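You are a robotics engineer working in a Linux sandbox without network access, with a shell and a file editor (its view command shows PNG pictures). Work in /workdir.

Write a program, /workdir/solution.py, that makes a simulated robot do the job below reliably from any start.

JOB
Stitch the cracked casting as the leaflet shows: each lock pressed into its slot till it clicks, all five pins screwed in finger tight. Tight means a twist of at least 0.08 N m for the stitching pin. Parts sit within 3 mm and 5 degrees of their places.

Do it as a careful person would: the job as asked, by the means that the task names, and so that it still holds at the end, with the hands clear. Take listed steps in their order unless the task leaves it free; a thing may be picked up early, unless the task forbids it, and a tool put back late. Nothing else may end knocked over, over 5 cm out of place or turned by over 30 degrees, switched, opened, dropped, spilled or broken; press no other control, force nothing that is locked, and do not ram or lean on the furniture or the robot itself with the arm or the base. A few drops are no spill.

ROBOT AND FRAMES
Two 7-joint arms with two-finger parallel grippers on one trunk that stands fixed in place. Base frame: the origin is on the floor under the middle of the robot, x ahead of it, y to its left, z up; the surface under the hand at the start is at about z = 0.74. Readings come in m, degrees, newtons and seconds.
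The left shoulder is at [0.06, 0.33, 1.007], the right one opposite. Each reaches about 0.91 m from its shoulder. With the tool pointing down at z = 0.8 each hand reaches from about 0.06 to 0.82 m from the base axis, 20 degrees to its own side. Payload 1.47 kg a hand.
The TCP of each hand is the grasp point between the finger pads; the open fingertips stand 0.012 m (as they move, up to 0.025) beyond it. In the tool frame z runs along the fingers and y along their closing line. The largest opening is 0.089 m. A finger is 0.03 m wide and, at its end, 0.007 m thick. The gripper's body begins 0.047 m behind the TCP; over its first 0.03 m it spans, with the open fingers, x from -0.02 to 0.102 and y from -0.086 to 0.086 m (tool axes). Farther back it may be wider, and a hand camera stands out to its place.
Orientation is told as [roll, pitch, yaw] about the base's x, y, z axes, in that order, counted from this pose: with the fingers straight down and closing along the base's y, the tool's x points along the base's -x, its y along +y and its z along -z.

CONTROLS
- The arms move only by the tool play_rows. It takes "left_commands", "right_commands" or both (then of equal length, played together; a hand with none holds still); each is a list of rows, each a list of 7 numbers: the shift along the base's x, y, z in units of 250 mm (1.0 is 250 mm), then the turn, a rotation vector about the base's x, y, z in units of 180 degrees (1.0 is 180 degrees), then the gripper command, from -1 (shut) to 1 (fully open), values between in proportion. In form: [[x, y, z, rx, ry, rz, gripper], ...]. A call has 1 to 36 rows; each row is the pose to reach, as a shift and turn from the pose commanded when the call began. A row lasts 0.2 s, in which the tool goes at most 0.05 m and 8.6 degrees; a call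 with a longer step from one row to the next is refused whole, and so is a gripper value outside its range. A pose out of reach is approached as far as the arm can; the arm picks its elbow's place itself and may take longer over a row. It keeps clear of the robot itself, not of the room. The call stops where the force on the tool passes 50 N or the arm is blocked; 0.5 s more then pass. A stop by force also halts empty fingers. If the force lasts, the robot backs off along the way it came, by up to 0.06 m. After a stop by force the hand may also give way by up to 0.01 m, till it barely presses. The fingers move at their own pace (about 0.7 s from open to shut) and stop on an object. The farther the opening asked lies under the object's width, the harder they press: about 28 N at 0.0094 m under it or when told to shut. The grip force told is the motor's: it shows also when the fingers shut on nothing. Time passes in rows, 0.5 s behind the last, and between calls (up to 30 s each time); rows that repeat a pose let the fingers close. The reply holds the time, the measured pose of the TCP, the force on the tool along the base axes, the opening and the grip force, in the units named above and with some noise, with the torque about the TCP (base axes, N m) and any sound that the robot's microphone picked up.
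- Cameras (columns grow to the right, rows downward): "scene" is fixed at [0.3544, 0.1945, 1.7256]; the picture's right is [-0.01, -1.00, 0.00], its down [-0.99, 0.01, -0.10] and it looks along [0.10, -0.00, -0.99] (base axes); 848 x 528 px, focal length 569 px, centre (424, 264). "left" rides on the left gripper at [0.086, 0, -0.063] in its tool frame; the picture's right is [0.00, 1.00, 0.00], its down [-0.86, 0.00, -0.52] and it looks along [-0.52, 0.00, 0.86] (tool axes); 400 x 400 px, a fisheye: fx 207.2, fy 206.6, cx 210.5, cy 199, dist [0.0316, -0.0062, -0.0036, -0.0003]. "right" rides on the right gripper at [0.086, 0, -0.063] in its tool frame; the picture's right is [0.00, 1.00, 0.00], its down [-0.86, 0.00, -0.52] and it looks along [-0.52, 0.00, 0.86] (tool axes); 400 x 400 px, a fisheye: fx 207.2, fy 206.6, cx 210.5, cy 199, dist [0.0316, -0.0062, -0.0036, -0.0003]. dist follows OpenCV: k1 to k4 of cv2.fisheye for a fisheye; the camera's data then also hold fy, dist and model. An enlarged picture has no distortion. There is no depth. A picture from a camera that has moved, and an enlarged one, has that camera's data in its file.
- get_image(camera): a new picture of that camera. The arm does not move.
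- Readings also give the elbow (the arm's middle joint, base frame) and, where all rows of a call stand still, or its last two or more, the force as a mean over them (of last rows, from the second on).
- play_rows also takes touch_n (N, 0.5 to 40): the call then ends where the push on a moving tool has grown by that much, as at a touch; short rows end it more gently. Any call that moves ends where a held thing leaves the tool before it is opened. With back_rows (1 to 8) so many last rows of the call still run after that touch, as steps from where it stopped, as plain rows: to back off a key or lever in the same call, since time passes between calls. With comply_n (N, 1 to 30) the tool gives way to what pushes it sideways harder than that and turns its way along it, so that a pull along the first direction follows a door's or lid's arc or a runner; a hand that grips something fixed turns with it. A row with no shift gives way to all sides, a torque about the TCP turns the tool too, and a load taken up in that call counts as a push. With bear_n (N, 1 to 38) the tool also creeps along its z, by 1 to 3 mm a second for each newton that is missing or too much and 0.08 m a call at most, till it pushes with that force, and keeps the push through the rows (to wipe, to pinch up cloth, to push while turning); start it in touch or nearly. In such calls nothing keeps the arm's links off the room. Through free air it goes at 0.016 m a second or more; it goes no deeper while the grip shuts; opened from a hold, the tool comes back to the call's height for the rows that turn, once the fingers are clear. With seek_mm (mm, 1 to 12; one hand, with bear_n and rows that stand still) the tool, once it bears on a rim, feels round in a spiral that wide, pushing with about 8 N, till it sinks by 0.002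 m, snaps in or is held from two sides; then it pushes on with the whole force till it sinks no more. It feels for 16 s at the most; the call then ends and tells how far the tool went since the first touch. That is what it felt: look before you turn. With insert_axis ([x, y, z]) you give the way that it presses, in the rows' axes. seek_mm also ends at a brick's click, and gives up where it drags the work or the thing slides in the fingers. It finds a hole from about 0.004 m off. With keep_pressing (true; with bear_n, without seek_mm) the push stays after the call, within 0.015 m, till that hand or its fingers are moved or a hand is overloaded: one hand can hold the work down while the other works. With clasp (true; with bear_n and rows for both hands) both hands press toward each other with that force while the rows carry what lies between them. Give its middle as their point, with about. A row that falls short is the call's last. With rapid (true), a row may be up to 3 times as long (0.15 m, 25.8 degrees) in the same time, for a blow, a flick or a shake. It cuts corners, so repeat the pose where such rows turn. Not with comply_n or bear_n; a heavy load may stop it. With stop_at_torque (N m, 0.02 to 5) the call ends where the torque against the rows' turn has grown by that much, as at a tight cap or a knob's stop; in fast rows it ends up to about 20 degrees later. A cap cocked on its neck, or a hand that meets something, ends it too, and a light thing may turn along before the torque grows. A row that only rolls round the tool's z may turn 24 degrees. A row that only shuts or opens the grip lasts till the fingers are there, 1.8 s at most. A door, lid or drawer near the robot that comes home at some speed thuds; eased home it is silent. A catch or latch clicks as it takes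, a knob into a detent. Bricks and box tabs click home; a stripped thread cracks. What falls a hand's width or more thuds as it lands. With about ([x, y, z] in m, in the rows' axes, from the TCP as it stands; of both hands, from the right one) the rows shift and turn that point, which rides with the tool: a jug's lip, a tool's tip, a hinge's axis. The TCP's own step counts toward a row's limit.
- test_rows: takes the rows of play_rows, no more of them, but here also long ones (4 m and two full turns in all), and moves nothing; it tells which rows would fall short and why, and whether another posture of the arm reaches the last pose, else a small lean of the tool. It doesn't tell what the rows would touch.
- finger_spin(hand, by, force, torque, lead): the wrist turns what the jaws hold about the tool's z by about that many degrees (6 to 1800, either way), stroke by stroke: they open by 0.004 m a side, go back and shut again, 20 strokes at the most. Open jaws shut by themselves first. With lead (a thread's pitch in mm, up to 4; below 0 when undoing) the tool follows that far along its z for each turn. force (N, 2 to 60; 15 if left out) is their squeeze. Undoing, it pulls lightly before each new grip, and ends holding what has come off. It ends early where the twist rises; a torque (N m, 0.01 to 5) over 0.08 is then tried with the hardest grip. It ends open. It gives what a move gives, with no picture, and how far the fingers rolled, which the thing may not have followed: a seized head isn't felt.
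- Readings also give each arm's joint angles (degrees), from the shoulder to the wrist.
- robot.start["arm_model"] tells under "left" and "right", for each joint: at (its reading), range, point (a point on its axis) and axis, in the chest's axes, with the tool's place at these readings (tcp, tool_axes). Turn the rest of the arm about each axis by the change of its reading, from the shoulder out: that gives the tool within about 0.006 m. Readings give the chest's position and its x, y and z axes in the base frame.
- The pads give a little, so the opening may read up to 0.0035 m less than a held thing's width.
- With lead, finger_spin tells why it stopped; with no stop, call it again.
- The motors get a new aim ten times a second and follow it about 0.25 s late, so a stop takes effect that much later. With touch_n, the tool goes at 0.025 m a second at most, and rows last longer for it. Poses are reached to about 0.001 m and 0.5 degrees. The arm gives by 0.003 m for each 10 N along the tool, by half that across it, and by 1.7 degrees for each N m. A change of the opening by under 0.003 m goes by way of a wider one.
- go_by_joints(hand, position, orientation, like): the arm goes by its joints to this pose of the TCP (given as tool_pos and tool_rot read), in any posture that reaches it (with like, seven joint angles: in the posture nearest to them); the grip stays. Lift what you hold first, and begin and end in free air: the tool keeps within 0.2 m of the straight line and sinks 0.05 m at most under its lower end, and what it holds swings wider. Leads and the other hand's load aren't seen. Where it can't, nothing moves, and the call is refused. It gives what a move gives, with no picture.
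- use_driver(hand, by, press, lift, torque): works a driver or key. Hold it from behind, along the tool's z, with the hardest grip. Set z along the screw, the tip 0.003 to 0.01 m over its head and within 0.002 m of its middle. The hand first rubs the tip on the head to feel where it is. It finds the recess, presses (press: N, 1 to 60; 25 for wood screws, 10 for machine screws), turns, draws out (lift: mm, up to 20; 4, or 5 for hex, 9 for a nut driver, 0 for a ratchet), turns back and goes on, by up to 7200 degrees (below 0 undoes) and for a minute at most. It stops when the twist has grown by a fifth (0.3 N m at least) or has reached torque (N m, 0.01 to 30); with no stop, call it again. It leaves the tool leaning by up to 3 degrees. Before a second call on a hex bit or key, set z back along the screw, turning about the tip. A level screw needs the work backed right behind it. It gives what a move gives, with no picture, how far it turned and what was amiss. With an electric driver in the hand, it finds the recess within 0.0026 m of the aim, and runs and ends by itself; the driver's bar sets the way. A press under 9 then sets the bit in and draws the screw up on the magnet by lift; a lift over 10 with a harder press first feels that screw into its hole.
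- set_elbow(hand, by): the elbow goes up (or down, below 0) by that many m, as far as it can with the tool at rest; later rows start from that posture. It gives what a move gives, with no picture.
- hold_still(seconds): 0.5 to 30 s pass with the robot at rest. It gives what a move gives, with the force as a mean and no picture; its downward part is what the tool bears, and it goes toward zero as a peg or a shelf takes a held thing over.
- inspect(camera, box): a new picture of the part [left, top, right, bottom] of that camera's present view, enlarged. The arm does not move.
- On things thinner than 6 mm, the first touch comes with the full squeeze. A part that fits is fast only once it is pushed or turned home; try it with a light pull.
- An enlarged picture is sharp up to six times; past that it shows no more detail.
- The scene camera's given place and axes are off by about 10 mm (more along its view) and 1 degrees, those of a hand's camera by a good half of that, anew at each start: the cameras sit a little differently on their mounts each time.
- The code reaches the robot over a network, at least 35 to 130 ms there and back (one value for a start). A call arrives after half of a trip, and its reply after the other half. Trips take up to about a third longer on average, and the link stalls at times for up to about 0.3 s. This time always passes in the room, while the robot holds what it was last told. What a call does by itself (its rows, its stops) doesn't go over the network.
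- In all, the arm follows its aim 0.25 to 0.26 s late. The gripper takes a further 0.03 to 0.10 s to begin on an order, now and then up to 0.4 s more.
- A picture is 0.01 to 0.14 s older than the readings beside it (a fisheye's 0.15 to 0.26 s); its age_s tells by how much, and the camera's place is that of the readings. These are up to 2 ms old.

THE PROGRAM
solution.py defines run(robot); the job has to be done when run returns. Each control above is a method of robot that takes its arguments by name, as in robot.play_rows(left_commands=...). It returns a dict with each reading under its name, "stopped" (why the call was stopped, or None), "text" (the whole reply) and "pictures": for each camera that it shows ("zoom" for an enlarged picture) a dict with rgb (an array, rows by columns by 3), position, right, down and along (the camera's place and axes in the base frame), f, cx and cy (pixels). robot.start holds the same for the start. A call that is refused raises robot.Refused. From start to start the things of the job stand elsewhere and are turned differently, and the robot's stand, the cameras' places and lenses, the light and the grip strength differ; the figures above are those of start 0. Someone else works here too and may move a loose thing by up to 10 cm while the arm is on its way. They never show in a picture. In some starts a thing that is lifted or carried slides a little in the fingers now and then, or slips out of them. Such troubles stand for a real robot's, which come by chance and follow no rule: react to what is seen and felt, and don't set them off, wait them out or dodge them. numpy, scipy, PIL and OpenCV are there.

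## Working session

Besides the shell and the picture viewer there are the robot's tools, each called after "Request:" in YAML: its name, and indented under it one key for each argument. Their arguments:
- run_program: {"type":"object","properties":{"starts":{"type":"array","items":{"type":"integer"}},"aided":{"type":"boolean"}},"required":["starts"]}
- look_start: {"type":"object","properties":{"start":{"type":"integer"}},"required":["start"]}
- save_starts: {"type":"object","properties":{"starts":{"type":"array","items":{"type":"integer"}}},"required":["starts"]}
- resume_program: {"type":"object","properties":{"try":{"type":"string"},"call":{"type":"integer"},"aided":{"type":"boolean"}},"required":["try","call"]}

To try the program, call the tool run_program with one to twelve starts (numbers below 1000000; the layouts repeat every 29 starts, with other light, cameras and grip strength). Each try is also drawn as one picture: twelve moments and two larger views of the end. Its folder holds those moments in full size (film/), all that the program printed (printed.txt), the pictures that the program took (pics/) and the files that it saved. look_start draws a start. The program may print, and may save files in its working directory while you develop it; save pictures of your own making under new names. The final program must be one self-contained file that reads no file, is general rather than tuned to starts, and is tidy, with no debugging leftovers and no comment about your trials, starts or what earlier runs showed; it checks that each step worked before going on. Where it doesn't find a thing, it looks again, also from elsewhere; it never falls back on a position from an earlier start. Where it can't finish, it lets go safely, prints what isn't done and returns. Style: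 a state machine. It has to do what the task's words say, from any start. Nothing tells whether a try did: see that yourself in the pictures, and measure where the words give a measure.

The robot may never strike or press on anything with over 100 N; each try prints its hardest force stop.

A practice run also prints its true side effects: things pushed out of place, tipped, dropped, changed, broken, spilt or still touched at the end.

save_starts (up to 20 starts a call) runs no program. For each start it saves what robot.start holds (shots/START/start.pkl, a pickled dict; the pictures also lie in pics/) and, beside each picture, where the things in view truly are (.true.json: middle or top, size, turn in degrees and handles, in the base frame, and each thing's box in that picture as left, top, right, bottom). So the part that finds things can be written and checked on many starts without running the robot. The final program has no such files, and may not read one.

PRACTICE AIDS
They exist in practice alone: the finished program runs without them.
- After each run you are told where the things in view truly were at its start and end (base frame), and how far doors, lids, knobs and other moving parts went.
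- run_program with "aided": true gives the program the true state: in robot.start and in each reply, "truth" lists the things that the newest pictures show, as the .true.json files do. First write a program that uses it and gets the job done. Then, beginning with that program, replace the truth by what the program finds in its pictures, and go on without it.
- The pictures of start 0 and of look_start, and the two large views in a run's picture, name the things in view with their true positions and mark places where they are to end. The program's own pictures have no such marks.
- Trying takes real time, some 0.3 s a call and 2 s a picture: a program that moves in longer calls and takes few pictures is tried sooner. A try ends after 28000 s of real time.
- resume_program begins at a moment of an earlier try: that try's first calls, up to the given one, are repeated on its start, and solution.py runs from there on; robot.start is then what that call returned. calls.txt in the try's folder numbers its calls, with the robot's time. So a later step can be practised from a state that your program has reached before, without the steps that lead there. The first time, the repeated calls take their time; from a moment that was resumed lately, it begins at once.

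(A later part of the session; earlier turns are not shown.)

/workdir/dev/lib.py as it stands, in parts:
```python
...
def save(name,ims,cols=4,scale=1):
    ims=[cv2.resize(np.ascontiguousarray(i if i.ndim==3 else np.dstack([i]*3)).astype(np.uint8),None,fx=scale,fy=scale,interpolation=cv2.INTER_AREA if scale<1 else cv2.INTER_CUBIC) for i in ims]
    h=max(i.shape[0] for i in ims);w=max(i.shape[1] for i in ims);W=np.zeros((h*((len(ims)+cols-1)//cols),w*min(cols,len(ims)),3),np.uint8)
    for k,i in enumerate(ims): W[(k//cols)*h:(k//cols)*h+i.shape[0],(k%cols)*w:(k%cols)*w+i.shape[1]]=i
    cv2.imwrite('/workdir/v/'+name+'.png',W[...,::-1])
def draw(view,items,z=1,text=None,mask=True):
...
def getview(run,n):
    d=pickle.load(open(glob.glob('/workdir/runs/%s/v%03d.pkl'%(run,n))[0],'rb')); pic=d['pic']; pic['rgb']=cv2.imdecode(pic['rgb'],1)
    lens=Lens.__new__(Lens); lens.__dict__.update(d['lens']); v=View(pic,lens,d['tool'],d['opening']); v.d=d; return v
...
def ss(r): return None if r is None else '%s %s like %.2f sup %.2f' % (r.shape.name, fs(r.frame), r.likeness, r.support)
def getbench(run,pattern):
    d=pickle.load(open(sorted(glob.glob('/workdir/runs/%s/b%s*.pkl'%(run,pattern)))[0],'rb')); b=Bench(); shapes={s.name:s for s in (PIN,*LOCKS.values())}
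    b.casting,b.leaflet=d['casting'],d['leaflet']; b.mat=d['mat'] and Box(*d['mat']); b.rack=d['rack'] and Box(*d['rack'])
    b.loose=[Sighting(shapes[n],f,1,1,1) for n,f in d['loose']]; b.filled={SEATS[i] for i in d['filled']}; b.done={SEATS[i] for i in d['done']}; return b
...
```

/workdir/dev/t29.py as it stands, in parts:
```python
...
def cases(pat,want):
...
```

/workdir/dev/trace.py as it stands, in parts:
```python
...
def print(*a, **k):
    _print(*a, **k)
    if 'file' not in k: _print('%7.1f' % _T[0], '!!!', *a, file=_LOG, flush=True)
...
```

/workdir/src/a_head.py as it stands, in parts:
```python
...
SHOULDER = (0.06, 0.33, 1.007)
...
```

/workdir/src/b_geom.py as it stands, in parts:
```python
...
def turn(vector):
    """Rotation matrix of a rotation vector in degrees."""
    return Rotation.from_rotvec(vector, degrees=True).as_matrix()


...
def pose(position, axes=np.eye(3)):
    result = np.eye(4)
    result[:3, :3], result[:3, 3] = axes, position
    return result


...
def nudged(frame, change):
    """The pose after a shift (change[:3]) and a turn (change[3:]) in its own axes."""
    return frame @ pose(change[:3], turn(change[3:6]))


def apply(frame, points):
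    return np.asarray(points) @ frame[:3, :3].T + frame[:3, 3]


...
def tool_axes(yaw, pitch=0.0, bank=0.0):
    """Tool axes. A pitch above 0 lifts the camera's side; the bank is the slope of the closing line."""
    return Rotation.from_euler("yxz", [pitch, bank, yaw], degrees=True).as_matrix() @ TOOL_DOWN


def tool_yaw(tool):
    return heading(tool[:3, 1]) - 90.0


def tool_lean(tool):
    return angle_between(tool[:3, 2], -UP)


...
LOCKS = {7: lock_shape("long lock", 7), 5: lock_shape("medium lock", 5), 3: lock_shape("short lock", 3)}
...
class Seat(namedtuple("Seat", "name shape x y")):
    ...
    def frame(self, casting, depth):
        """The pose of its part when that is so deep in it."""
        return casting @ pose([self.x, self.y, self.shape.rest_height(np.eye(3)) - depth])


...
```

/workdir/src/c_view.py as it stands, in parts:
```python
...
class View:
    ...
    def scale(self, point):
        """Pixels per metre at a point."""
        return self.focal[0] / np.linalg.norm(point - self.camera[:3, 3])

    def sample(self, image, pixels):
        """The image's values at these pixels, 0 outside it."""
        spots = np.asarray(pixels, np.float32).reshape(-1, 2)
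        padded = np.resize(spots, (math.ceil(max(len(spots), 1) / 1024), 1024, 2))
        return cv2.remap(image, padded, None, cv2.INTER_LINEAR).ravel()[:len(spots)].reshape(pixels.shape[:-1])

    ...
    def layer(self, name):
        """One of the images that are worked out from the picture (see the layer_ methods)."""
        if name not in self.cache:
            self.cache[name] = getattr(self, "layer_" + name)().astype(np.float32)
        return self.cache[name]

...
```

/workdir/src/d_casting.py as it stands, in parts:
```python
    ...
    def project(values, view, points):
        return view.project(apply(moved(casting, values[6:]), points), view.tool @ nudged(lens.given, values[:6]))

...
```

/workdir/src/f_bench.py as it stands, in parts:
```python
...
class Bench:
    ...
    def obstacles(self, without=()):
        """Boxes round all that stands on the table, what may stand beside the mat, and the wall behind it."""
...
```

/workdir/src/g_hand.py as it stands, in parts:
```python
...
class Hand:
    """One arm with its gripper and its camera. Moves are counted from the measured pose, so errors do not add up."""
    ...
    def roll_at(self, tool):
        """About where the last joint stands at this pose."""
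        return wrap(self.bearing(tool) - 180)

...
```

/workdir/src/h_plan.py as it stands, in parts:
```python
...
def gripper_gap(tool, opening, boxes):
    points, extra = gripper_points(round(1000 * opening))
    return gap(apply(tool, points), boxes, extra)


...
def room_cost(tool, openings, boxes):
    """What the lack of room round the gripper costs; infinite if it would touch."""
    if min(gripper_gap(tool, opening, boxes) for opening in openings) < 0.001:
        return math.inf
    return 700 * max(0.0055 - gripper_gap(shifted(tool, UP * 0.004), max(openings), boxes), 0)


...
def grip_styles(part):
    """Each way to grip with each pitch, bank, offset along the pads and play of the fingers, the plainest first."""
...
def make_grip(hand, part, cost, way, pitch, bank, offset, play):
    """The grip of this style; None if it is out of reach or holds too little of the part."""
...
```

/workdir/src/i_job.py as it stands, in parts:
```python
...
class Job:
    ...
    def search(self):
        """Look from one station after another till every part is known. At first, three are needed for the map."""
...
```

View /workdir/v/a.png

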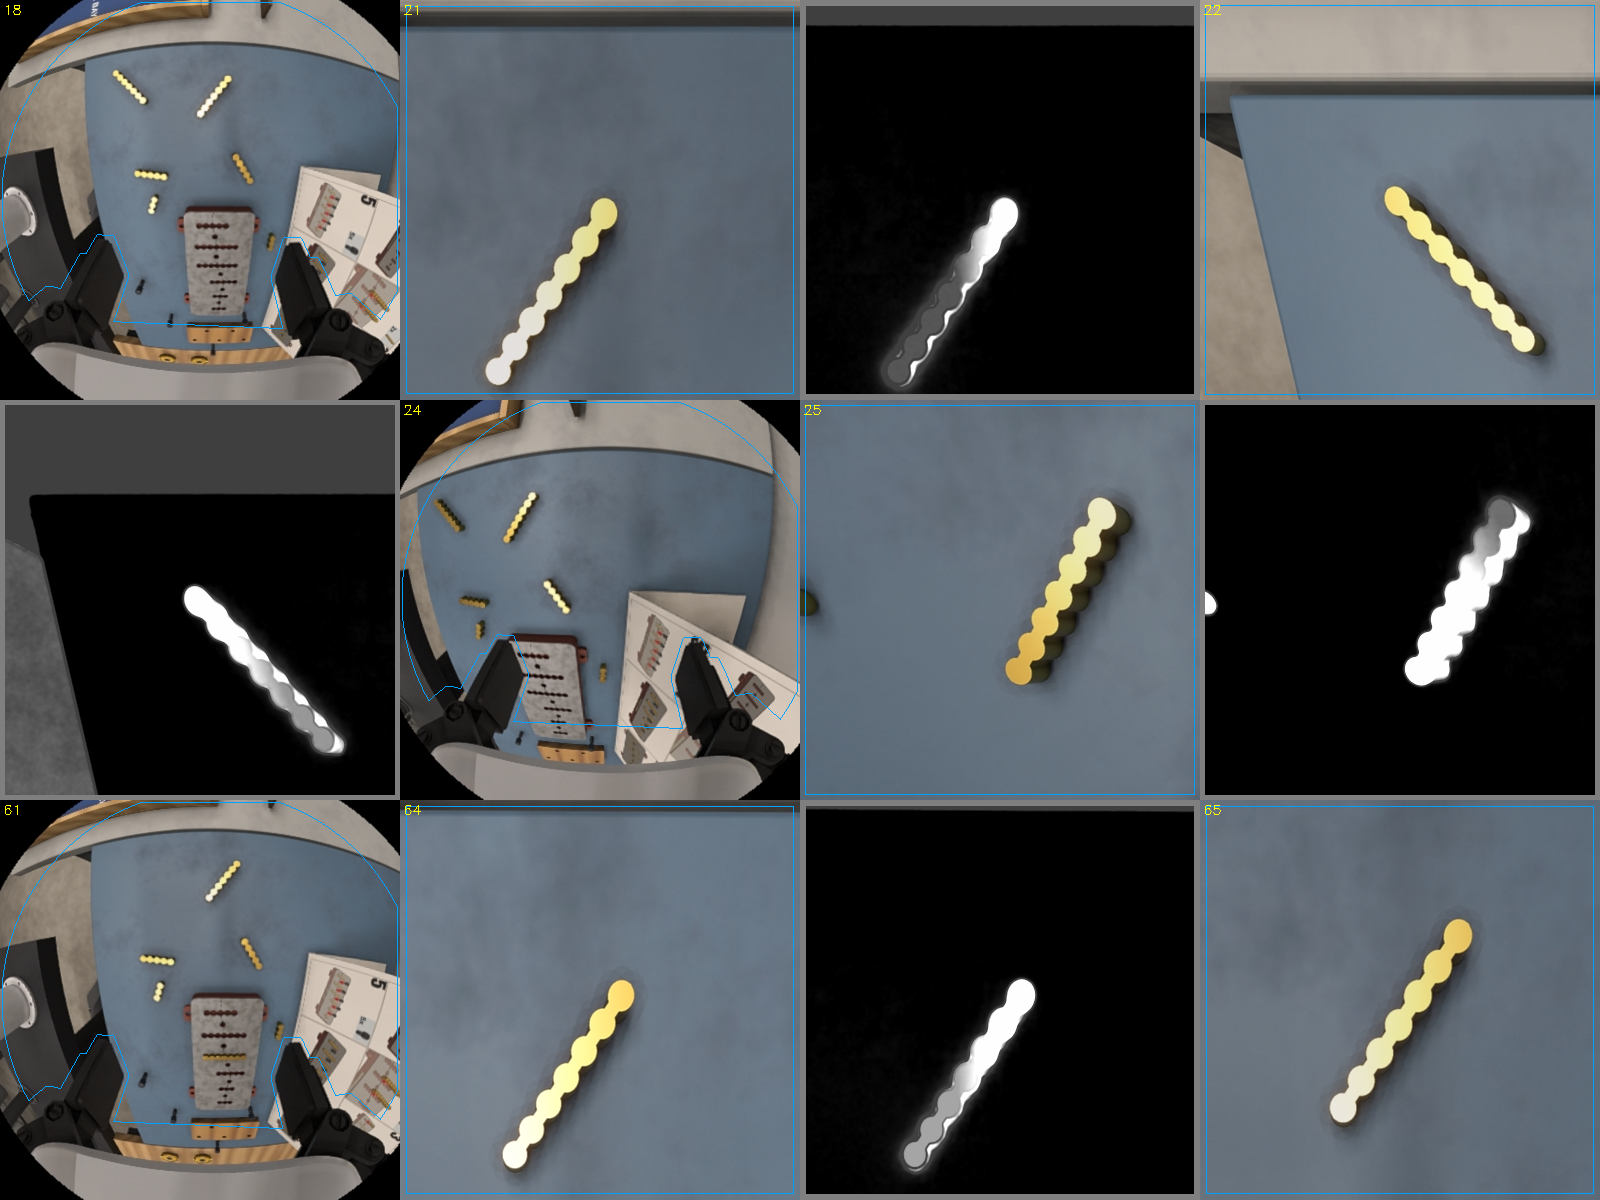

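```bash
cd /workdir/dev; cat reg.py; grep -h stepm ../runs/019*/log.txt | sed 's/.*stepm \([0-9.]*\).*/\1/' | sort -n | tail -8; grep -h right_way ../runs/019*/log.txt | grep -v "|0.0 0.0\||-0.0 0.0\||0.0 -0.0" | cut -c1-150; python3 brief.py '019_start32' | cut -c1-420
```

```text
"""regression of bench.sight on traced zoom views: python3 reg.py RUNGLOB [colour] [-v]"""
from lib import *
import re
stats=Counter(); ims=[]
for d in sorted(glob.glob('/workdir/runs/'+sys.argv[1])):
    run=d.split('/')[-1]; L=open(d+'/log.txt').read().split('\n'); snaps=sorted(int(f.split('/')[-1][1:5]) for f in glob.glob(d+'/b*.pkl')); seen=Counter()
    for i,l in enumerate(L):
        m=re.search(r'look (\d+) call (\d+) \[',l)
        if not m or 'locate (' not in L[i+1]: continue
        v=getview(run,int(m[1])); p=v.d['point']; T=[t for t in v.d['truth'] if 'stitching' in t['name']]
        later=[s for s in snaps if s>=int(m[2])]; earlier=[s for s in snaps if s<=int(m[2])]
        b=getbench(run,'%04d'%earlier[-1])
        if b.mat.half[1]<0.33 or b.rack is None: b2=getbench(run,'%04d'%later[0]); b.mat,b.rack,b.leaflet=b2.mat,b2.rack,b2.leaflet
        b.loose=[q for q in b.loose if np.linalg.norm(q.middle-p)>0.02]
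        t=min(T,key=lambda t:np.linalg.norm((t['centre']-p)[:2])) if T else None
        if t and np.linalg.norm((t['centre']-p)[:2])>0.02: t=None
        colour='gold' if 'lock' in L[i+1].split('(')[1] else 'steel'
        if len(sys.argv)>2 and sys.argv[2] not in (colour,'all'): continue
        key=(tuple(p.round(2)),tuple(v.tool[:3,3].round(2))); seen[key]+=1
        if seen[key]>2: continue
        if t and ('pin' in t['name'])!=(colour=='steel'): t=None
        if t and t['tilt']<5 and 0.764<t['centre'][2]<0.772 and b.platforms()[0].spans(np.array(t['centre'])): continue
        r=b.sight(colour,[v],p,0.022 if v.d['state']=='search' else 0.016)
        if t is None: k="none ok" if r is None or not r.sure else "FALSE"
        elif r is None or not r.sure: k="MISS"
        else:
            e=1000*(r.middle-t['centre']); tilt=angle_between(r.frame[:3,2],UP)
            k='ok' if np.linalg.norm(e)<3 and abs(tilt-t['tilt'])<12 else 'WRONG'
        stats[colour,'tilt' if t and t['tilt']>5 else '',k]+=1
        if k.isupper() or ('-v' in sys.argv and t and t['tilt']>5):
            print(run,m[1],v.d['state'],k,ss(r),t and (t['centre'],t['tilt']))
            if k.isupper(): ims.append(over(v,r,1,run[4:]+' '+m[1]+' '+k))
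print(sorted(stats.items()))
if ims: save('a',ims[:12],4,0.7)
0.095
0.099
0.100
0.123
0.136
0.168
0.244
0.350
   95.9    right_way_up ('long lock (0.4658 0.0944 0.7484|180.0 0.0 48.9) like 0.85 sup 0.65', 'stepm 0.123') 0.0s
  230.6    right_way_up ('long lock (0.4881 0.1828 0.7448|90.0 0.0 128.1) like 0.97 sup 0.78', 'stepm 0.168') 0.0s
  340.5    right_way_up ('long lock (0.7234 0.2713 0.7449|90.0 0.0 59.1) like 0.95 sup 0.68', 'stepm 0.095') 0.0s
  775.9    right_way_up ('long lock (0.5806 0.3120 0.7443|-90.0 0.0 117.3) like 0.93 sup 0.75', 'stepm 0.069') 0.0s
  328.3    right_way_up ('short lock (0.6742 0.2102 0.7450|-90.0 0.0 26.6) like 0.92 sup 0.78', 'stepm 0.244') 0.0s
  364.1    right_way_up ('short lock (0.6919 0.1826 0.7449|90.0 0.0 25.7) like 0.91 sup 0.88', 'stepm 0.099') 0.0s
  306.8    right_way_up ('short lock (0.6119 0.2424 0.7448|90.0 -0.0 120.9) like 0.91 sup 0.87', 'stepm 0.350') 0.0s
  369.4    right_way_up ('short lock (0.4259 0.1930 0.7449|90.0 0.0 61.3) like 0.91 sup 0.86', 'stepm 0.136') 0.0s
##### 019_start32
 MAKE_ROOM FIND_CASTING CALIBRATE SEARCH
  82 c69 l [l long tilt180.0 c48.2 p55 b0] held(0.74|0.1 0.1 -0.2|0.0 -0.5 0.1) SET_DOWN SEARCH
 158 c99 l [l long c2.4 p0 b0] <<CARRY: the long lock has slipped out>> RECOVER SEARCH
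 199 c128 l [l long tilt90.0 c26.6 p55 b0] held(0.43|0.5 -0.5 0.7|-0.0 0.0 -0.0) SET_DOWN SEARCH
 285 c172 l [l long c2.0 p0 b0] held(0.60|0.0 0.0 -0.1|-0.0 -0.5 -0.2) snap
 324 c197 l [l long tilt90.0 c35.9 p0 b0] held(0.92|-0.1 0.1 1.4|0.0 0.3 -0.1) SET_DOWN SEARCH
 378 c226 l [l long tilt-90.0 c34.8 p0 b0] held(0.92|-0.1 0.1 -0.3|-0.0 0.2 0.1) SET_DOWN SEARCH
 434 c255 l [l long tilt-90.0 c37.5 p0 b0] held(0.89|-0.5 0.1 -0.1|0.0 0.4 0.0) SET_DOWN SEARCH
 487 c283 l [l long tilt-90.0 c38.8 p-24 b0] held(0.88|-0.1 0.2 -0.3|-0.0 0.0 -0.0) SET_DOWN SEARCH
 542 c311 l [l long tilt-90.0 c38.6 p24 b0] held(0.90|-0.0 0.2 -0.1|0.0 0.0 -0.0) SET_DOWN SEARCH
 594 c339 l [l long tilt-90.0 c38.2 p-24 b-0] held(0.95|0.1 0.1 0.0|0.0 0.2 0.1) SET_DOWN SEARCH
 649 c367 l [l long tilt-95.6 c39.5 p24 b-6] held(0.83|0.1 -0.3 -0.5|-0.2 0.0 0.4) SET_DOWN SEARCH
 706 c395 l [l long tilt-90.0 c39.7 p0 b0] <<CARRY: the long lock has slipped out>> RECOVER SEARCH
 754 c419 l [l long tilt-90.0 c39.6 p0 b0] held(0.83|-1.0 0.1 -0.5|-0.0 0.8 0.2) SET_DOWN SEARCH
 814 c450 l [l long tilt-90.0 c24.8 p55 b0] held(0.44|0.2 -0.1 0.3|0.0 0.1 0.0) SET_DOWN SEARCH
 872 c481 l [l long c1.9 p0 b0] held(0.61|-0.0 0.1 1.3|-0.0 -0.3 -0.2) snap
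 908 c507 l [l medium c1.4 p0 b0] held(0.70|-0.3 -0.0 -0.1|0.0 0.3 -0.3) snap
 940 c534 l [l medium c1.9 p0 b0] held(0.72|-0.1 0.1 -0.3|0.0 0.1 -0.0) snap
 975 c560 l [l short c2.2 p0 b0] held(0.88|-0.1 0.1 -0.4|-0.0 0.1 -0.0) snap
1010 c587 l [l short c2.1 p0 b0] held(0.86|-0.2 0.0 -1.3|-0.0 0.1 -0.1) snap
1046 c614 l [l pin c3.6 p0 b0] held(0.94|-0.1 0.0 0.0|0.0 -0.2 0.9)
1153 c666 l [l pin c5.2 p0 b0] held(0.96|-0.1 0.0 0.0|0.0 -0.2 -0.2)
1261 c719 l [l pin c4.1 p0 b0] held(0.97|-0.1 0.0 -0.0|0.0 -0.2 0.9)
1371 c771 l [l pin c7.4 p12 b0] held(0.93|-0.1 -0.0 -0.0|0.2 -0.1 -0.8)
1400 c790 l REGRIP
1489 c835 l CALIBRATE
1522 c864 r [r pin c7.2 p12 b0] held(0.49|-0.2 0.0 0.7|0.3 -0.1 -1.4)
1556 c881 r REGRIP
1644 c925 r LEAVE <<All six locks are pressed in and all five pins are tight.>> end  1649.5 
```

```bash
cd /workdir/dev; grep -h right_way ../runs/019*/log.txt | grep "|0.0 0.0\||-0.0 0.0\||0.0 -0.0" | sed 's/.*stepm \([0-9.]*\).*/\1/' | sort -n | tail -12 | tr '\n' ' '; grep -B3 right_way ../runs/019_start32/log.txt | head -4 | cut -c1-200; grep -E "grip left|place " ../runs/019_start32/log.txt | sed -n 12,62p | cut -c1-190
```

```text
0.037 0.038 0.039 0.042 0.042 0.047 0.048 0.057 0.061 0.066 0.085 0.100    95.9    look 26 call 78 [0.466 0.095 0.748]
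   95.9    locate ('long lock (0.4658 0.0944 0.7484|0.0 0.0 48.9) like 0.85 sup 0.65', '') 1.1s
   95.9    look 27 call 79 [0.466 0.094 0.748]
   95.9    right_way_up ('long lock (0.4658 0.0944 0.7484|180.0 0.0 48.9) like 0.85 sup 0.65', 'stepm 0.123') 0.0s
  294.8    grip left long lock (0.5761 0.2732 0.7478|0.0 0.0 121.3) like 0.83 sup 0.74 cost 2.0 width 0.0100 open 0.026 pitch 0 bank 0 held [ 0.   0.  23.4] cpu 0.6
  305.2    place long lock 1 cost 2.3 (0.6282 0.1331 0.7922|180.0 0.0 0.0)
  307.5    place long lock 1 cost 1.6 (0.6281 0.1330 0.7922|-180.0 -0.0 -0.2)
  323.6    grip left long lock (0.7237 0.2722 0.7448|90.0 0.0 59.1) like 0.98 sup 0.87 cost 36.3 width 0.0160 open 0.032 pitch 0 bank 0 held [ 0.   0.  22.4] cpu 9.1
  340.5    grip left long lock (0.7234 0.2713 0.7449|90.0 0.0 59.1) like 0.95 sup 0.68 cost 35.9 width 0.0160 open 0.032 pitch 0 bank 0 held [ 0.   0.  22.4] cpu 9.9
  362.3    place None cost 33.3 (0.5757 0.3024 0.7665|180.0 0.0 -60.9)
  364.4    place None cost 32.2 (0.5760 0.3022 0.7679|180.0 0.3 -61.0)
  377.5    grip left long lock (0.5770 0.3022 0.7449|-90.0 0.0 119.0) like 0.95 sup 0.63 cost 35.0 width 0.0160 open 0.032 pitch 0 bank 0 held [ 0.   0.  22.4] cpu 13.1
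  399.8    grip left long lock (0.5771 0.3023 0.7446|-90.0 0.0 118.9) like 0.93 sup 0.72 cost 34.8 width 0.0160 open 0.032 pitch 0 bank 0 held [ 0.   0.  22.4] cpu 13.2
  421.3    place None cost 32.3 (0.5756 0.3026 0.7674|180.0 0.0 118.9)
  422.4    place None cost 32.2 (0.5755 0.3028 0.7671|-180.0 0.2 119.0)
  433.5    grip left long lock (0.5759 0.3014 0.7449|-90.0 0.0 118.9) like 0.96 sup 0.67 cost 37.9 width 0.0760 open 0.089 pitch 0 bank 0 held [ 0.   0.  14.5] cpu 10.9
  452.3    grip left long lock (0.5751 0.3010 0.7444|-90.0 0.0 118.9) like 0.96 sup 0.90 cost 37.5 width 0.0760 open 0.089 pitch 0 bank 0 held [ 0.   0.  14.5] cpu 11.3
  473.8    place None cost 32.3 (0.5757 0.3020 0.7599|180.0 0.0 28.9)
  475.8    place None cost 32.2 (0.5761 0.3024 0.7597|-180.0 0.4 28.9)
  486.7    grip left long lock (0.5772 0.3016 0.7449|-90.0 0.0 119.3) like 0.94 sup 0.64 cost 38.5 width 0.0160 open 0.032 pitch -24 bank 0 held [11.1  0.  22.7] cpu 11.5
  506.8    grip left long lock (0.5776 0.3015 0.7445|-90.0 0.0 119.2) like 0.93 sup 0.68 cost 38.8 width 0.0160 open 0.032 pitch -24 bank 0 held [11.3  0.  23. ] cpu 14.3
  529.2    place None cost 32.3 (0.5763 0.3015 0.7714|180.0 24.0 119.2)
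  531.2    place None cost 32.2 (0.5761 0.3014 0.7710|180.0 24.0 119.1)
  542.4    grip left long lock (0.5755 0.3025 0.7450|-90.0 0.0 119.2) like 0.95 sup 0.64 cost 38.7 width 0.0160 open 0.032 pitch 24 bank 0 held [-11.1   0.   22.7] cpu 11.5
  562.2    grip left long lock (0.5762 0.3024 0.7444|-90.0 0.0 119.3) like 0.95 sup 0.76 cost 38.6 width 0.0160 open 0.032 pitch 24 bank 0 held [-11.3   0.   23.2] cpu 12.1
  582.3    place None cost 32.2 (0.5757 0.3025 0.7722|180.0 -24.0 119.3)
  584.4    place None cost 32.1 (0.5755 0.3025 0.7721|180.0 -24.0 119.3)
  593.9    grip left long lock (0.5756 0.3009 0.7449|-90.0 0.0 119.3) like 0.95 sup 0.65 cost 39.4 width 0.0160 open 0.032 pitch -24 bank -0 held [11.1  0.  22.7] cpu 9.9
  616.0    grip left long lock (0.5751 0.3011 0.7452|-90.0 0.0 119.3) like 0.93 sup 0.62 cost 38.2 width 0.0160 open 0.032 pitch -24 bank -0 held [11.1  0.  22.6] cpu 10.0
  634.3    place None cost 32.2 (0.5750 0.3037 0.7711|-180.0 24.0 -60.7)
  635.4    place None cost 32.1 (0.5751 0.3037 0.7712|-180.0 24.2 -60.7)
  649.3    grip left long lock (0.5754 0.3019 0.7449|-90.0 0.0 119.2) like 0.95 sup 0.63 cost 39.6 width 0.0160 open 0.032 pitch 24 bank -0 held [-11.1   0.   22.7] cpu 10.0
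  670.9    grip left long lock (0.5753 0.3024 0.7452|-95.6 1.9 119.2) like 0.97 sup 0.79 cost 39.5 width 0.0160 open 0.032 pitch 24 bank -6 held [-11.8   0.2  24.2] cpu 12.6
  691.3    place None cost 32.4 (0.5739 0.3004 0.7746|-173.8 -23.9 -63.2)
  693.4    place None cost 32.3 (0.5737 0.3002 0.7741|-173.8 -23.9 -62.8)
  706.2    grip left long lock (0.5755 0.3015 0.7450|-90.0 0.0 119.7) like 0.94 sup 0.64 cost 40.0 width 0.0160 open 0.032 pitch 0 bank 0 held [ 0.   0.  22.4] cpu 14.1
  728.2    grip left long lock (0.5759 0.3013 0.7444|-90.0 0.0 119.7) like 0.94 sup 0.73 cost 39.7 width 0.0160 open 0.032 pitch 0 bank 0 held [ 0.   0.  22.4] cpu 11.0
  754.2    grip left long lock (0.5794 0.3123 0.7448|90.0 0.0 117.3) like 0.94 sup 0.79 cost 38.1 width 0.0160 open 0.032 pitch 0 bank 0 held [-11.   -0.   22.4] cpu 12.4
  775.9    grip left long lock (0.5806 0.3120 0.7443|-90.0 0.0 117.3) like 0.93 sup 0.75 cost 39.6 width 0.0760 open 0.089 pitch 0 bank 0 held [-11.    0.   14.5] cpu 12.5
  800.4    place None cost 32.5 (0.7057 0.3972 0.7600|180.0 0.0 27.3)
  802.5    place None cost 32.1 (0.7068 0.3979 0.7594|-180.0 0.8 27.4)
  814.5    grip left long lock (0.6964 0.3921 0.7449|-90.0 0.0 117.6) like 0.97 sup 0.73 cost 25.3 width 0.0760 open 0.089 pitch 55 bank 0 held [-10.4   0.   17.6] cpu 9.7
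  834.2    grip left long lock (0.6964 0.3919 0.7449|-90.0 0.0 117.7) like 0.97 sup 0.78 cost 24.8 width 0.0760 open 0.089 pitch 55 bank 0 held [-10.4   0.   17.5] cpu 10.4
  857.8    place None cost 12.7 (0.6216 0.2812 0.7639|180.0 35.0 30.0)
  859.9    place None cost 12.4 (0.6216 0.2812 0.7639|180.0 35.0 30.0)
  871.5    grip left long lock (0.6066 0.2727 0.7480|0.0 0.0 119.9) like 0.93 sup 0.62 cost 2.2 width 0.0100 open 0.026 pitch 0 bank 0 held [ 0.   0.  23.4] cpu 0.3
  876.5    grip left long lock (0.6063 0.2725 0.7479|0.0 0.0 120.4) like 0.83 sup 0.74 cost 1.9 width 0.0100 open 0.026 pitch 0 bank 0 held [ 0.   0.  23.4] cpu 0.8
  888.6    place long lock 2 cost 6.8 (0.6300 0.0912 0.7922|180.0 0.0 -0.0)
  890.7    place long lock 2 cost 5.7 (0.6301 0.0911 0.7922|-180.0 -0.0 -0.2)
  908.1    grip left medium lock (0.4743 0.2749 0.7479|0.0 0.0 163.6) like 0.84 sup 0.75 cost 2.0 width 0.0100 open 0.026 pitch 0 bank 0 held [ 0.   0.  23.4] cpu 0.7
  913.1    grip left medium lock (0.4750 0.2750 0.7479|0.0 0.0 163.9) like 0.82 sup 0.77 cost 1.4 width 0.0100 open 0.026 pitch 0 bank 0 held [ 0.   0.  23.4] cpu 0.7
  922.1    place medium lock 1 cost 1.4 (0.6204 0.1750 0.7922|180.0 0.0 -0.0)
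  924.1    place medium lock 1 cost 1.3 (0.6206 0.1750 0.7922|180.0 0.0 -0.6)
  940.5    grip left medium lock (0.5252 0.0293 0.7479|0.0 0.0 80.0) like 0.88 sup 0.73 cost 2.7 width 0.0100 open 0.026 pitch 0 bank 0 held [ 0.   0.  23.4] cpu 0.4
  945.7    grip left medium lock (0.5249 0.0295 0.7479|0.0 0.0 79.7) like 0.83 sup 0.74 cost 1.9 width 0.0100 open 0.026 pitch 0 bank 0 held [ 0.   0.  23.4] cpu 1.0
```

```bash
cd /workdir/dev; cat t28.py; ls ../runs/019_start32/b02*; cat > t32.py <<'E'
from lib import *
class R: pass
def mkhand(side,tool=None):
    h=Hand.__new__(Hand); h.side=side; h.sign=1 if side=='left' else -1; h.shoulder=np.array(SHOULDER)*[1,h.sign,1]
    h.tool=pose([0.5,0.3*h.sign,0.93],tool_axes(-90*h.sign)) if tool is None else tool; h.roll=h.roll_at(h.tool); h.opening=0.089; return h
if __name__=='__main__':
    b=getbench('019_start32','0226'); h=mkhand('left')
    part=[p for p in b.loose if abs(p.frame[2,2])<0.5][0]; print(ss(part)); boxes=b.obstacles([part])
    for st in grip_styles(part):
        c,way,pitch,bank,off,play=st
        if pitch>=45 and bank==0 and way.width>0.05 and play>0.01:
            g=make_grip(h,part,*st)
            if g: print(pitch,off,round(tool_yaw(g.tool)),round(g.cost,1),room_cost(g.tool,(g.width,g.opening),boxes),round(gripper_gap(g.tool,g.opening,boxes),4),round(gripper_gap(g.tool,g.width,boxes),4),round(gripper_gap(g.tool,g.opening,[]),4),g.tool[:3,3])
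            else: print(pitch,off,None)
    ims=[]
    v=getview('019_start32',27); F=pose([0.4658,0.0944,0.7484],turn([0,0,48.9]))
    ims.append(draw(v,[],2,mask=False)); ims.append(draw(v,[apply(F,LOCKS[7].top_rim[:,:3])],2,mask=False))
    save('a',ims,2,1)
E
python3 t32.py
```

```text
"""plans for toppled parts"""
from t12 import *
rng=np.random.default_rng(int(sys.argv[1]))
for trial in range(int(sys.argv[2])):
    s=int(rng.integers(29)); B,H=scene(s); shape=[LOCKS[7],LOCKS[5],LOCKS[3],PIN,PIN][trial%3]
    order=[LOCKS[7],LOCKS[5],LOCKS[3],PIN]; before=order[:order.index(shape)]
    B.filled={q for q in SEATS if q.shape in before}; B.done=set(B.filled); B.loose=[p for p in B.loose if p.shape not in before]
    B.forget([p for p in B.loose if p.shape is shape][0])
    while True:
        xy=B.casting[:2,3]+[rng.uniform(-.1,.1),rng.uniform(-.3,.35)]; axes=turn([0,0,rng.uniform(0,360)])@turn([180,0,0])
        on=B.platforms()[0].spans(np.r_[xy,0],-0.02)
        level=TABLE if not on else 0.766
        f=pose([*xy,level+shape.rest_height(axes)],axes)
        if gap(apply(f,shape.skin)+UP*0.002,B.obstacles())>0.0015: break
    part=Sighting(shape,f,1,1,1); B.loose.append(part); out=[]; t0=time.time(); seats=[q for q in SEATS if q.shape is shape]
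    for step in range(5):
        best=None
        for h in H:
            extra=0 if h is H[0] else 6
            g=plan_grip(B,h,part,seats,mat_rests(B,h,H[0],part),[],(best.cost if best else math.inf)-extra)
            if g: best=g._replace(cost=g.cost+extra)
        if not best: out.append('FAIL'); break
        pl=plan_place(B,best,seats,mat_rests(B,best.hand,H[0],part)); B.forget(part)
        pp=math.degrees(math.atan2(pl.tool[2,0],-pl.tool[2,2]))
        out.append(desc(best)+'>p%.0f'%pp+(('mat' if pl.frame[2,2]>0.9 else 'LAY' if pl.frame[2,2]>-0.9 else 'UPS') if pl.seat is None else 'seat')+':%.0f'%best.cost)
        if pl.seat: break
        part=part._replace(frame=pl.frame); B.loose.append(part)
    print(s,shape.name,xy.round(2),'on casting' if on else '','top to %.0f'%heading(f[:3,2]),' '.join(out),'%.0fs'%(time.time()-t0),flush=True)
../runs/019_start32/b0221_search.pkl
../runs/019_start32/b0226_choose.pkl
../runs/019_start32/b0249_search.pkl
../runs/019_start32/b0255_choose.pkl
../runs/019_start32/b0278_search.pkl
../runs/019_start32/b0283_choose.pkl
long lock (0.5770 0.3022 0.7449|-90.0 0.0 119.0) like 1.00 sup 1.00
45 0 None
45 0 None
55 0 None
55 0 None
45 0.006 None
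45 -0.006 29 17.5 0 0.005 0.0018 0.005 [0.5822 0.3051 0.764 ]
45 0.006 None
45 -0.006 -151 11.9 0 0.005 0.0018 0.005 [0.5717 0.2993 0.764 ]
45 0.011 None
45 -0.011 29 18.2 0 0.005 0.0018 0.005 [0.5791 0.3034 0.764 ]
45 0.011 None
45 -0.011 -151 12.7 0 0.005 0.0018 0.005 [0.5748 0.301  0.764 ]
55 0.006 None
55 -0.006 None
55 0.006 None
55 -0.006 -151 12.7 inf -0.0003 -0.0003 0.0044 [0.5696 0.2981 0.7635]
55 0.011 None
55 -0.011 None
55 0.011 None
55 -0.011 -151 13.2 inf -0.0003 -0.0003 0.0044 [0.5721 0.2995 0.7635]
```

View /workdir/v/a.png

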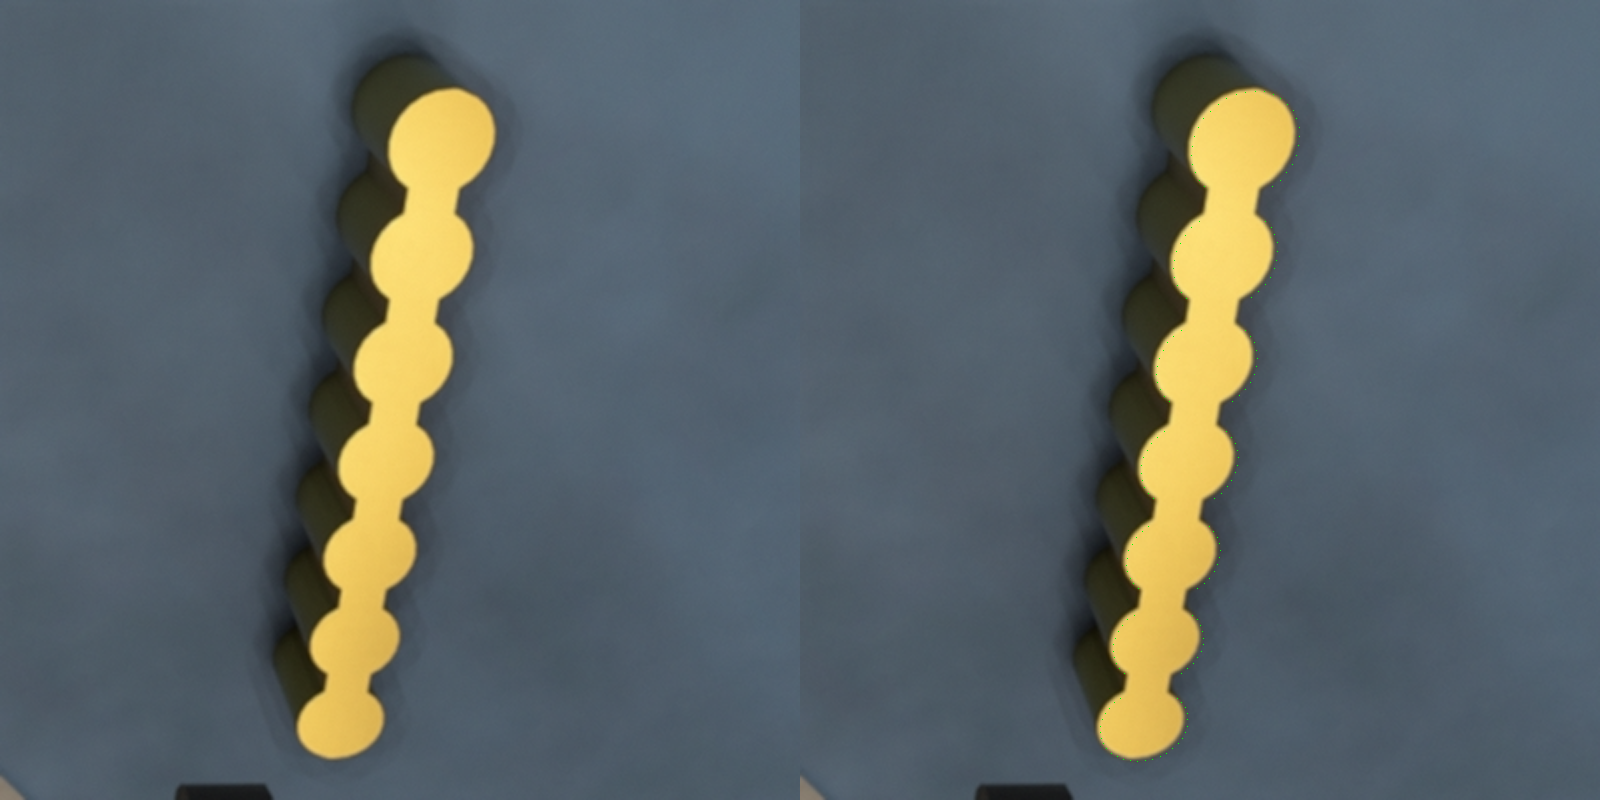

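```bash
cd /workdir/dev; cat > t33.py <<'E'
from t29 import *
def metric(shape,F,view,mode):
    rgb=cv2.GaussianBlur(np.float32(view.picture['rgb']),(0,0),0.6)
    size=2*round(0.0007*view.scale(F[:3,3]))+1; K=cv2.getStructuringElement(cv2.MORPH_ELLIPSE,(size,size))
    closed=cv2.morphologyEx(rgb,cv2.MORPH_CLOSE,K)
    rim=shape.top_rim
    px=view.project(apply(F,rim[:,None,:3]-np.arange(0.0004,0.0015,0.0001)[:,None]*rim[:,None,3:]))
    lines=((closed-rgb)/(closed+10))
    red=np.ascontiguousarray(closed[...,0]); face=cv2.erode(red,np.ones((3,3),np.uint8))>(0.6,0.75)[mode%2]*cv2.dilate(red,K)
    if mode<2: L=lines[...,2]
    else: L=lines.mean(2)
    d=view.sample(np.float32(L*face*view.layer('clear')),px).max(1)
    return np.percentile(d,80)
def up_cases(pat):
  for f in sorted(glob.glob('/workdir/runs/%s/log.txt'%pat)):
    run=f.split('/')[-2]
    for l in open(f):
        m=re.search(r'look (\d+) call',l)
        if m: n=int(m[1])
        m=re.search(r"right_way_up \('([\w ]+ lock) \((\S+) (\S+) (\S+)\|(\S+) (\S+) (\S+)\)",l)
        if m:
            shape={s.name:s for s in LOCKS.values()}[m[1]]
            yield run,n,'EXAMINE',shape,pose([float(m[i]) for i in (2,3,4)],Rotation.from_euler('xyz',[float(m[i]) for i in (5,6,7)],degrees=True).as_matrix()),0
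if __name__=='__main__':
  for name,C in (('down',cases('01[68]*',lambda t:t>170)),('up',cases('01[56]*',lambda t:t<5)),('up19',up_cases('019*'))):
    R=[]
    for run,n,st,shape,F,_ in C:
        if abs(F[2,2])<0.9 or st!='EXAMINE': continue
        if F[2,2]<0: F=nudged(F,[0,0,0,180,0,0])
        v=getview(run,n)
        R.append([len(shape.pieces)-1,v.scale(F[:3,3])/1000,tool_lean(v.tool)]+[metric(shape,F,v,c) for c in range(4)])
    R=np.array(R)
    for k in (7,5,3):
        S=R[R[:,0]==k]
        if len(S): print(name,k,len(S),'scale',np.round(np.median(S[:,1]),1),*[np.percentile(S[:,3+c],[0,10,50,90,100]).round(3) for c in range(4)])
E
python3 t33.py
```

```text
down 7 54 scale 2.7 [0.003 0.013 0.03  0.267 0.42 ] [0.002 0.01  0.024 0.175 0.34 ] [0.002 0.005 0.011 0.137 0.259] [0.001 0.005 0.01  0.086 0.2  ]
down 5 2 scale 2.6 [0.152 0.166 0.222 0.278 0.292] [0.038 0.048 0.089 0.13  0.141] [0.099 0.104 0.124 0.144 0.15 ] [0.016 0.023 0.049 0.076 0.083]
down 3 4 scale 4.6 [0.285 0.298 0.376 0.544 0.595] [0.011 0.022 0.222 0.53  0.587] [0.191 0.198 0.252 0.39  0.433] [0.006 0.012 0.156 0.382 0.425]
up 7 47 scale 3.0 [0.008 0.016 0.025 0.038 0.049] [0.007 0.016 0.024 0.037 0.049] [0.003 0.007 0.013 0.023 0.031] [0.003 0.007 0.012 0.023 0.031]
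up 5 40 scale 3.7 [0.015 0.021 0.027 0.042 0.052] [0.015 0.021 0.027 0.039 0.05 ] [0.005 0.009 0.013 0.024 0.036] [0.005 0.009 0.013 0.024 0.035]
up 3 42 scale 4.8 [0.007 0.017 0.024 0.031 0.076] [0.007 0.017 0.024 0.031 0.076] [0.004 0.007 0.011 0.02  0.046] [0.004 0.007 0.011 0.02  0.046]
up19 7 23 scale 4.9 [0.015 0.018 0.025 0.038 0.042] [0.015 0.018 0.025 0.038 0.041] [0.006 0.007 0.013 0.018 0.028] [0.006 0.007 0.013 0.018 0.027]
up19 5 23 scale 4.9 [0.014 0.018 0.026 0.034 0.077] [0.014 0.018 0.026 0.034 0.077] [0.006 0.008 0.013 0.024 0.028] [0.006 0.008 0.013 0.024 0.028]
up19 3 24 scale 4.9 [0.013 0.016 0.023 0.033 0.06 ] [0.013 0.016 0.023 0.033 0.06 ] [0.005 0.008 0.01  0.019 0.042] [0.005 0.008 0.01  0.019 0.04 ]
```

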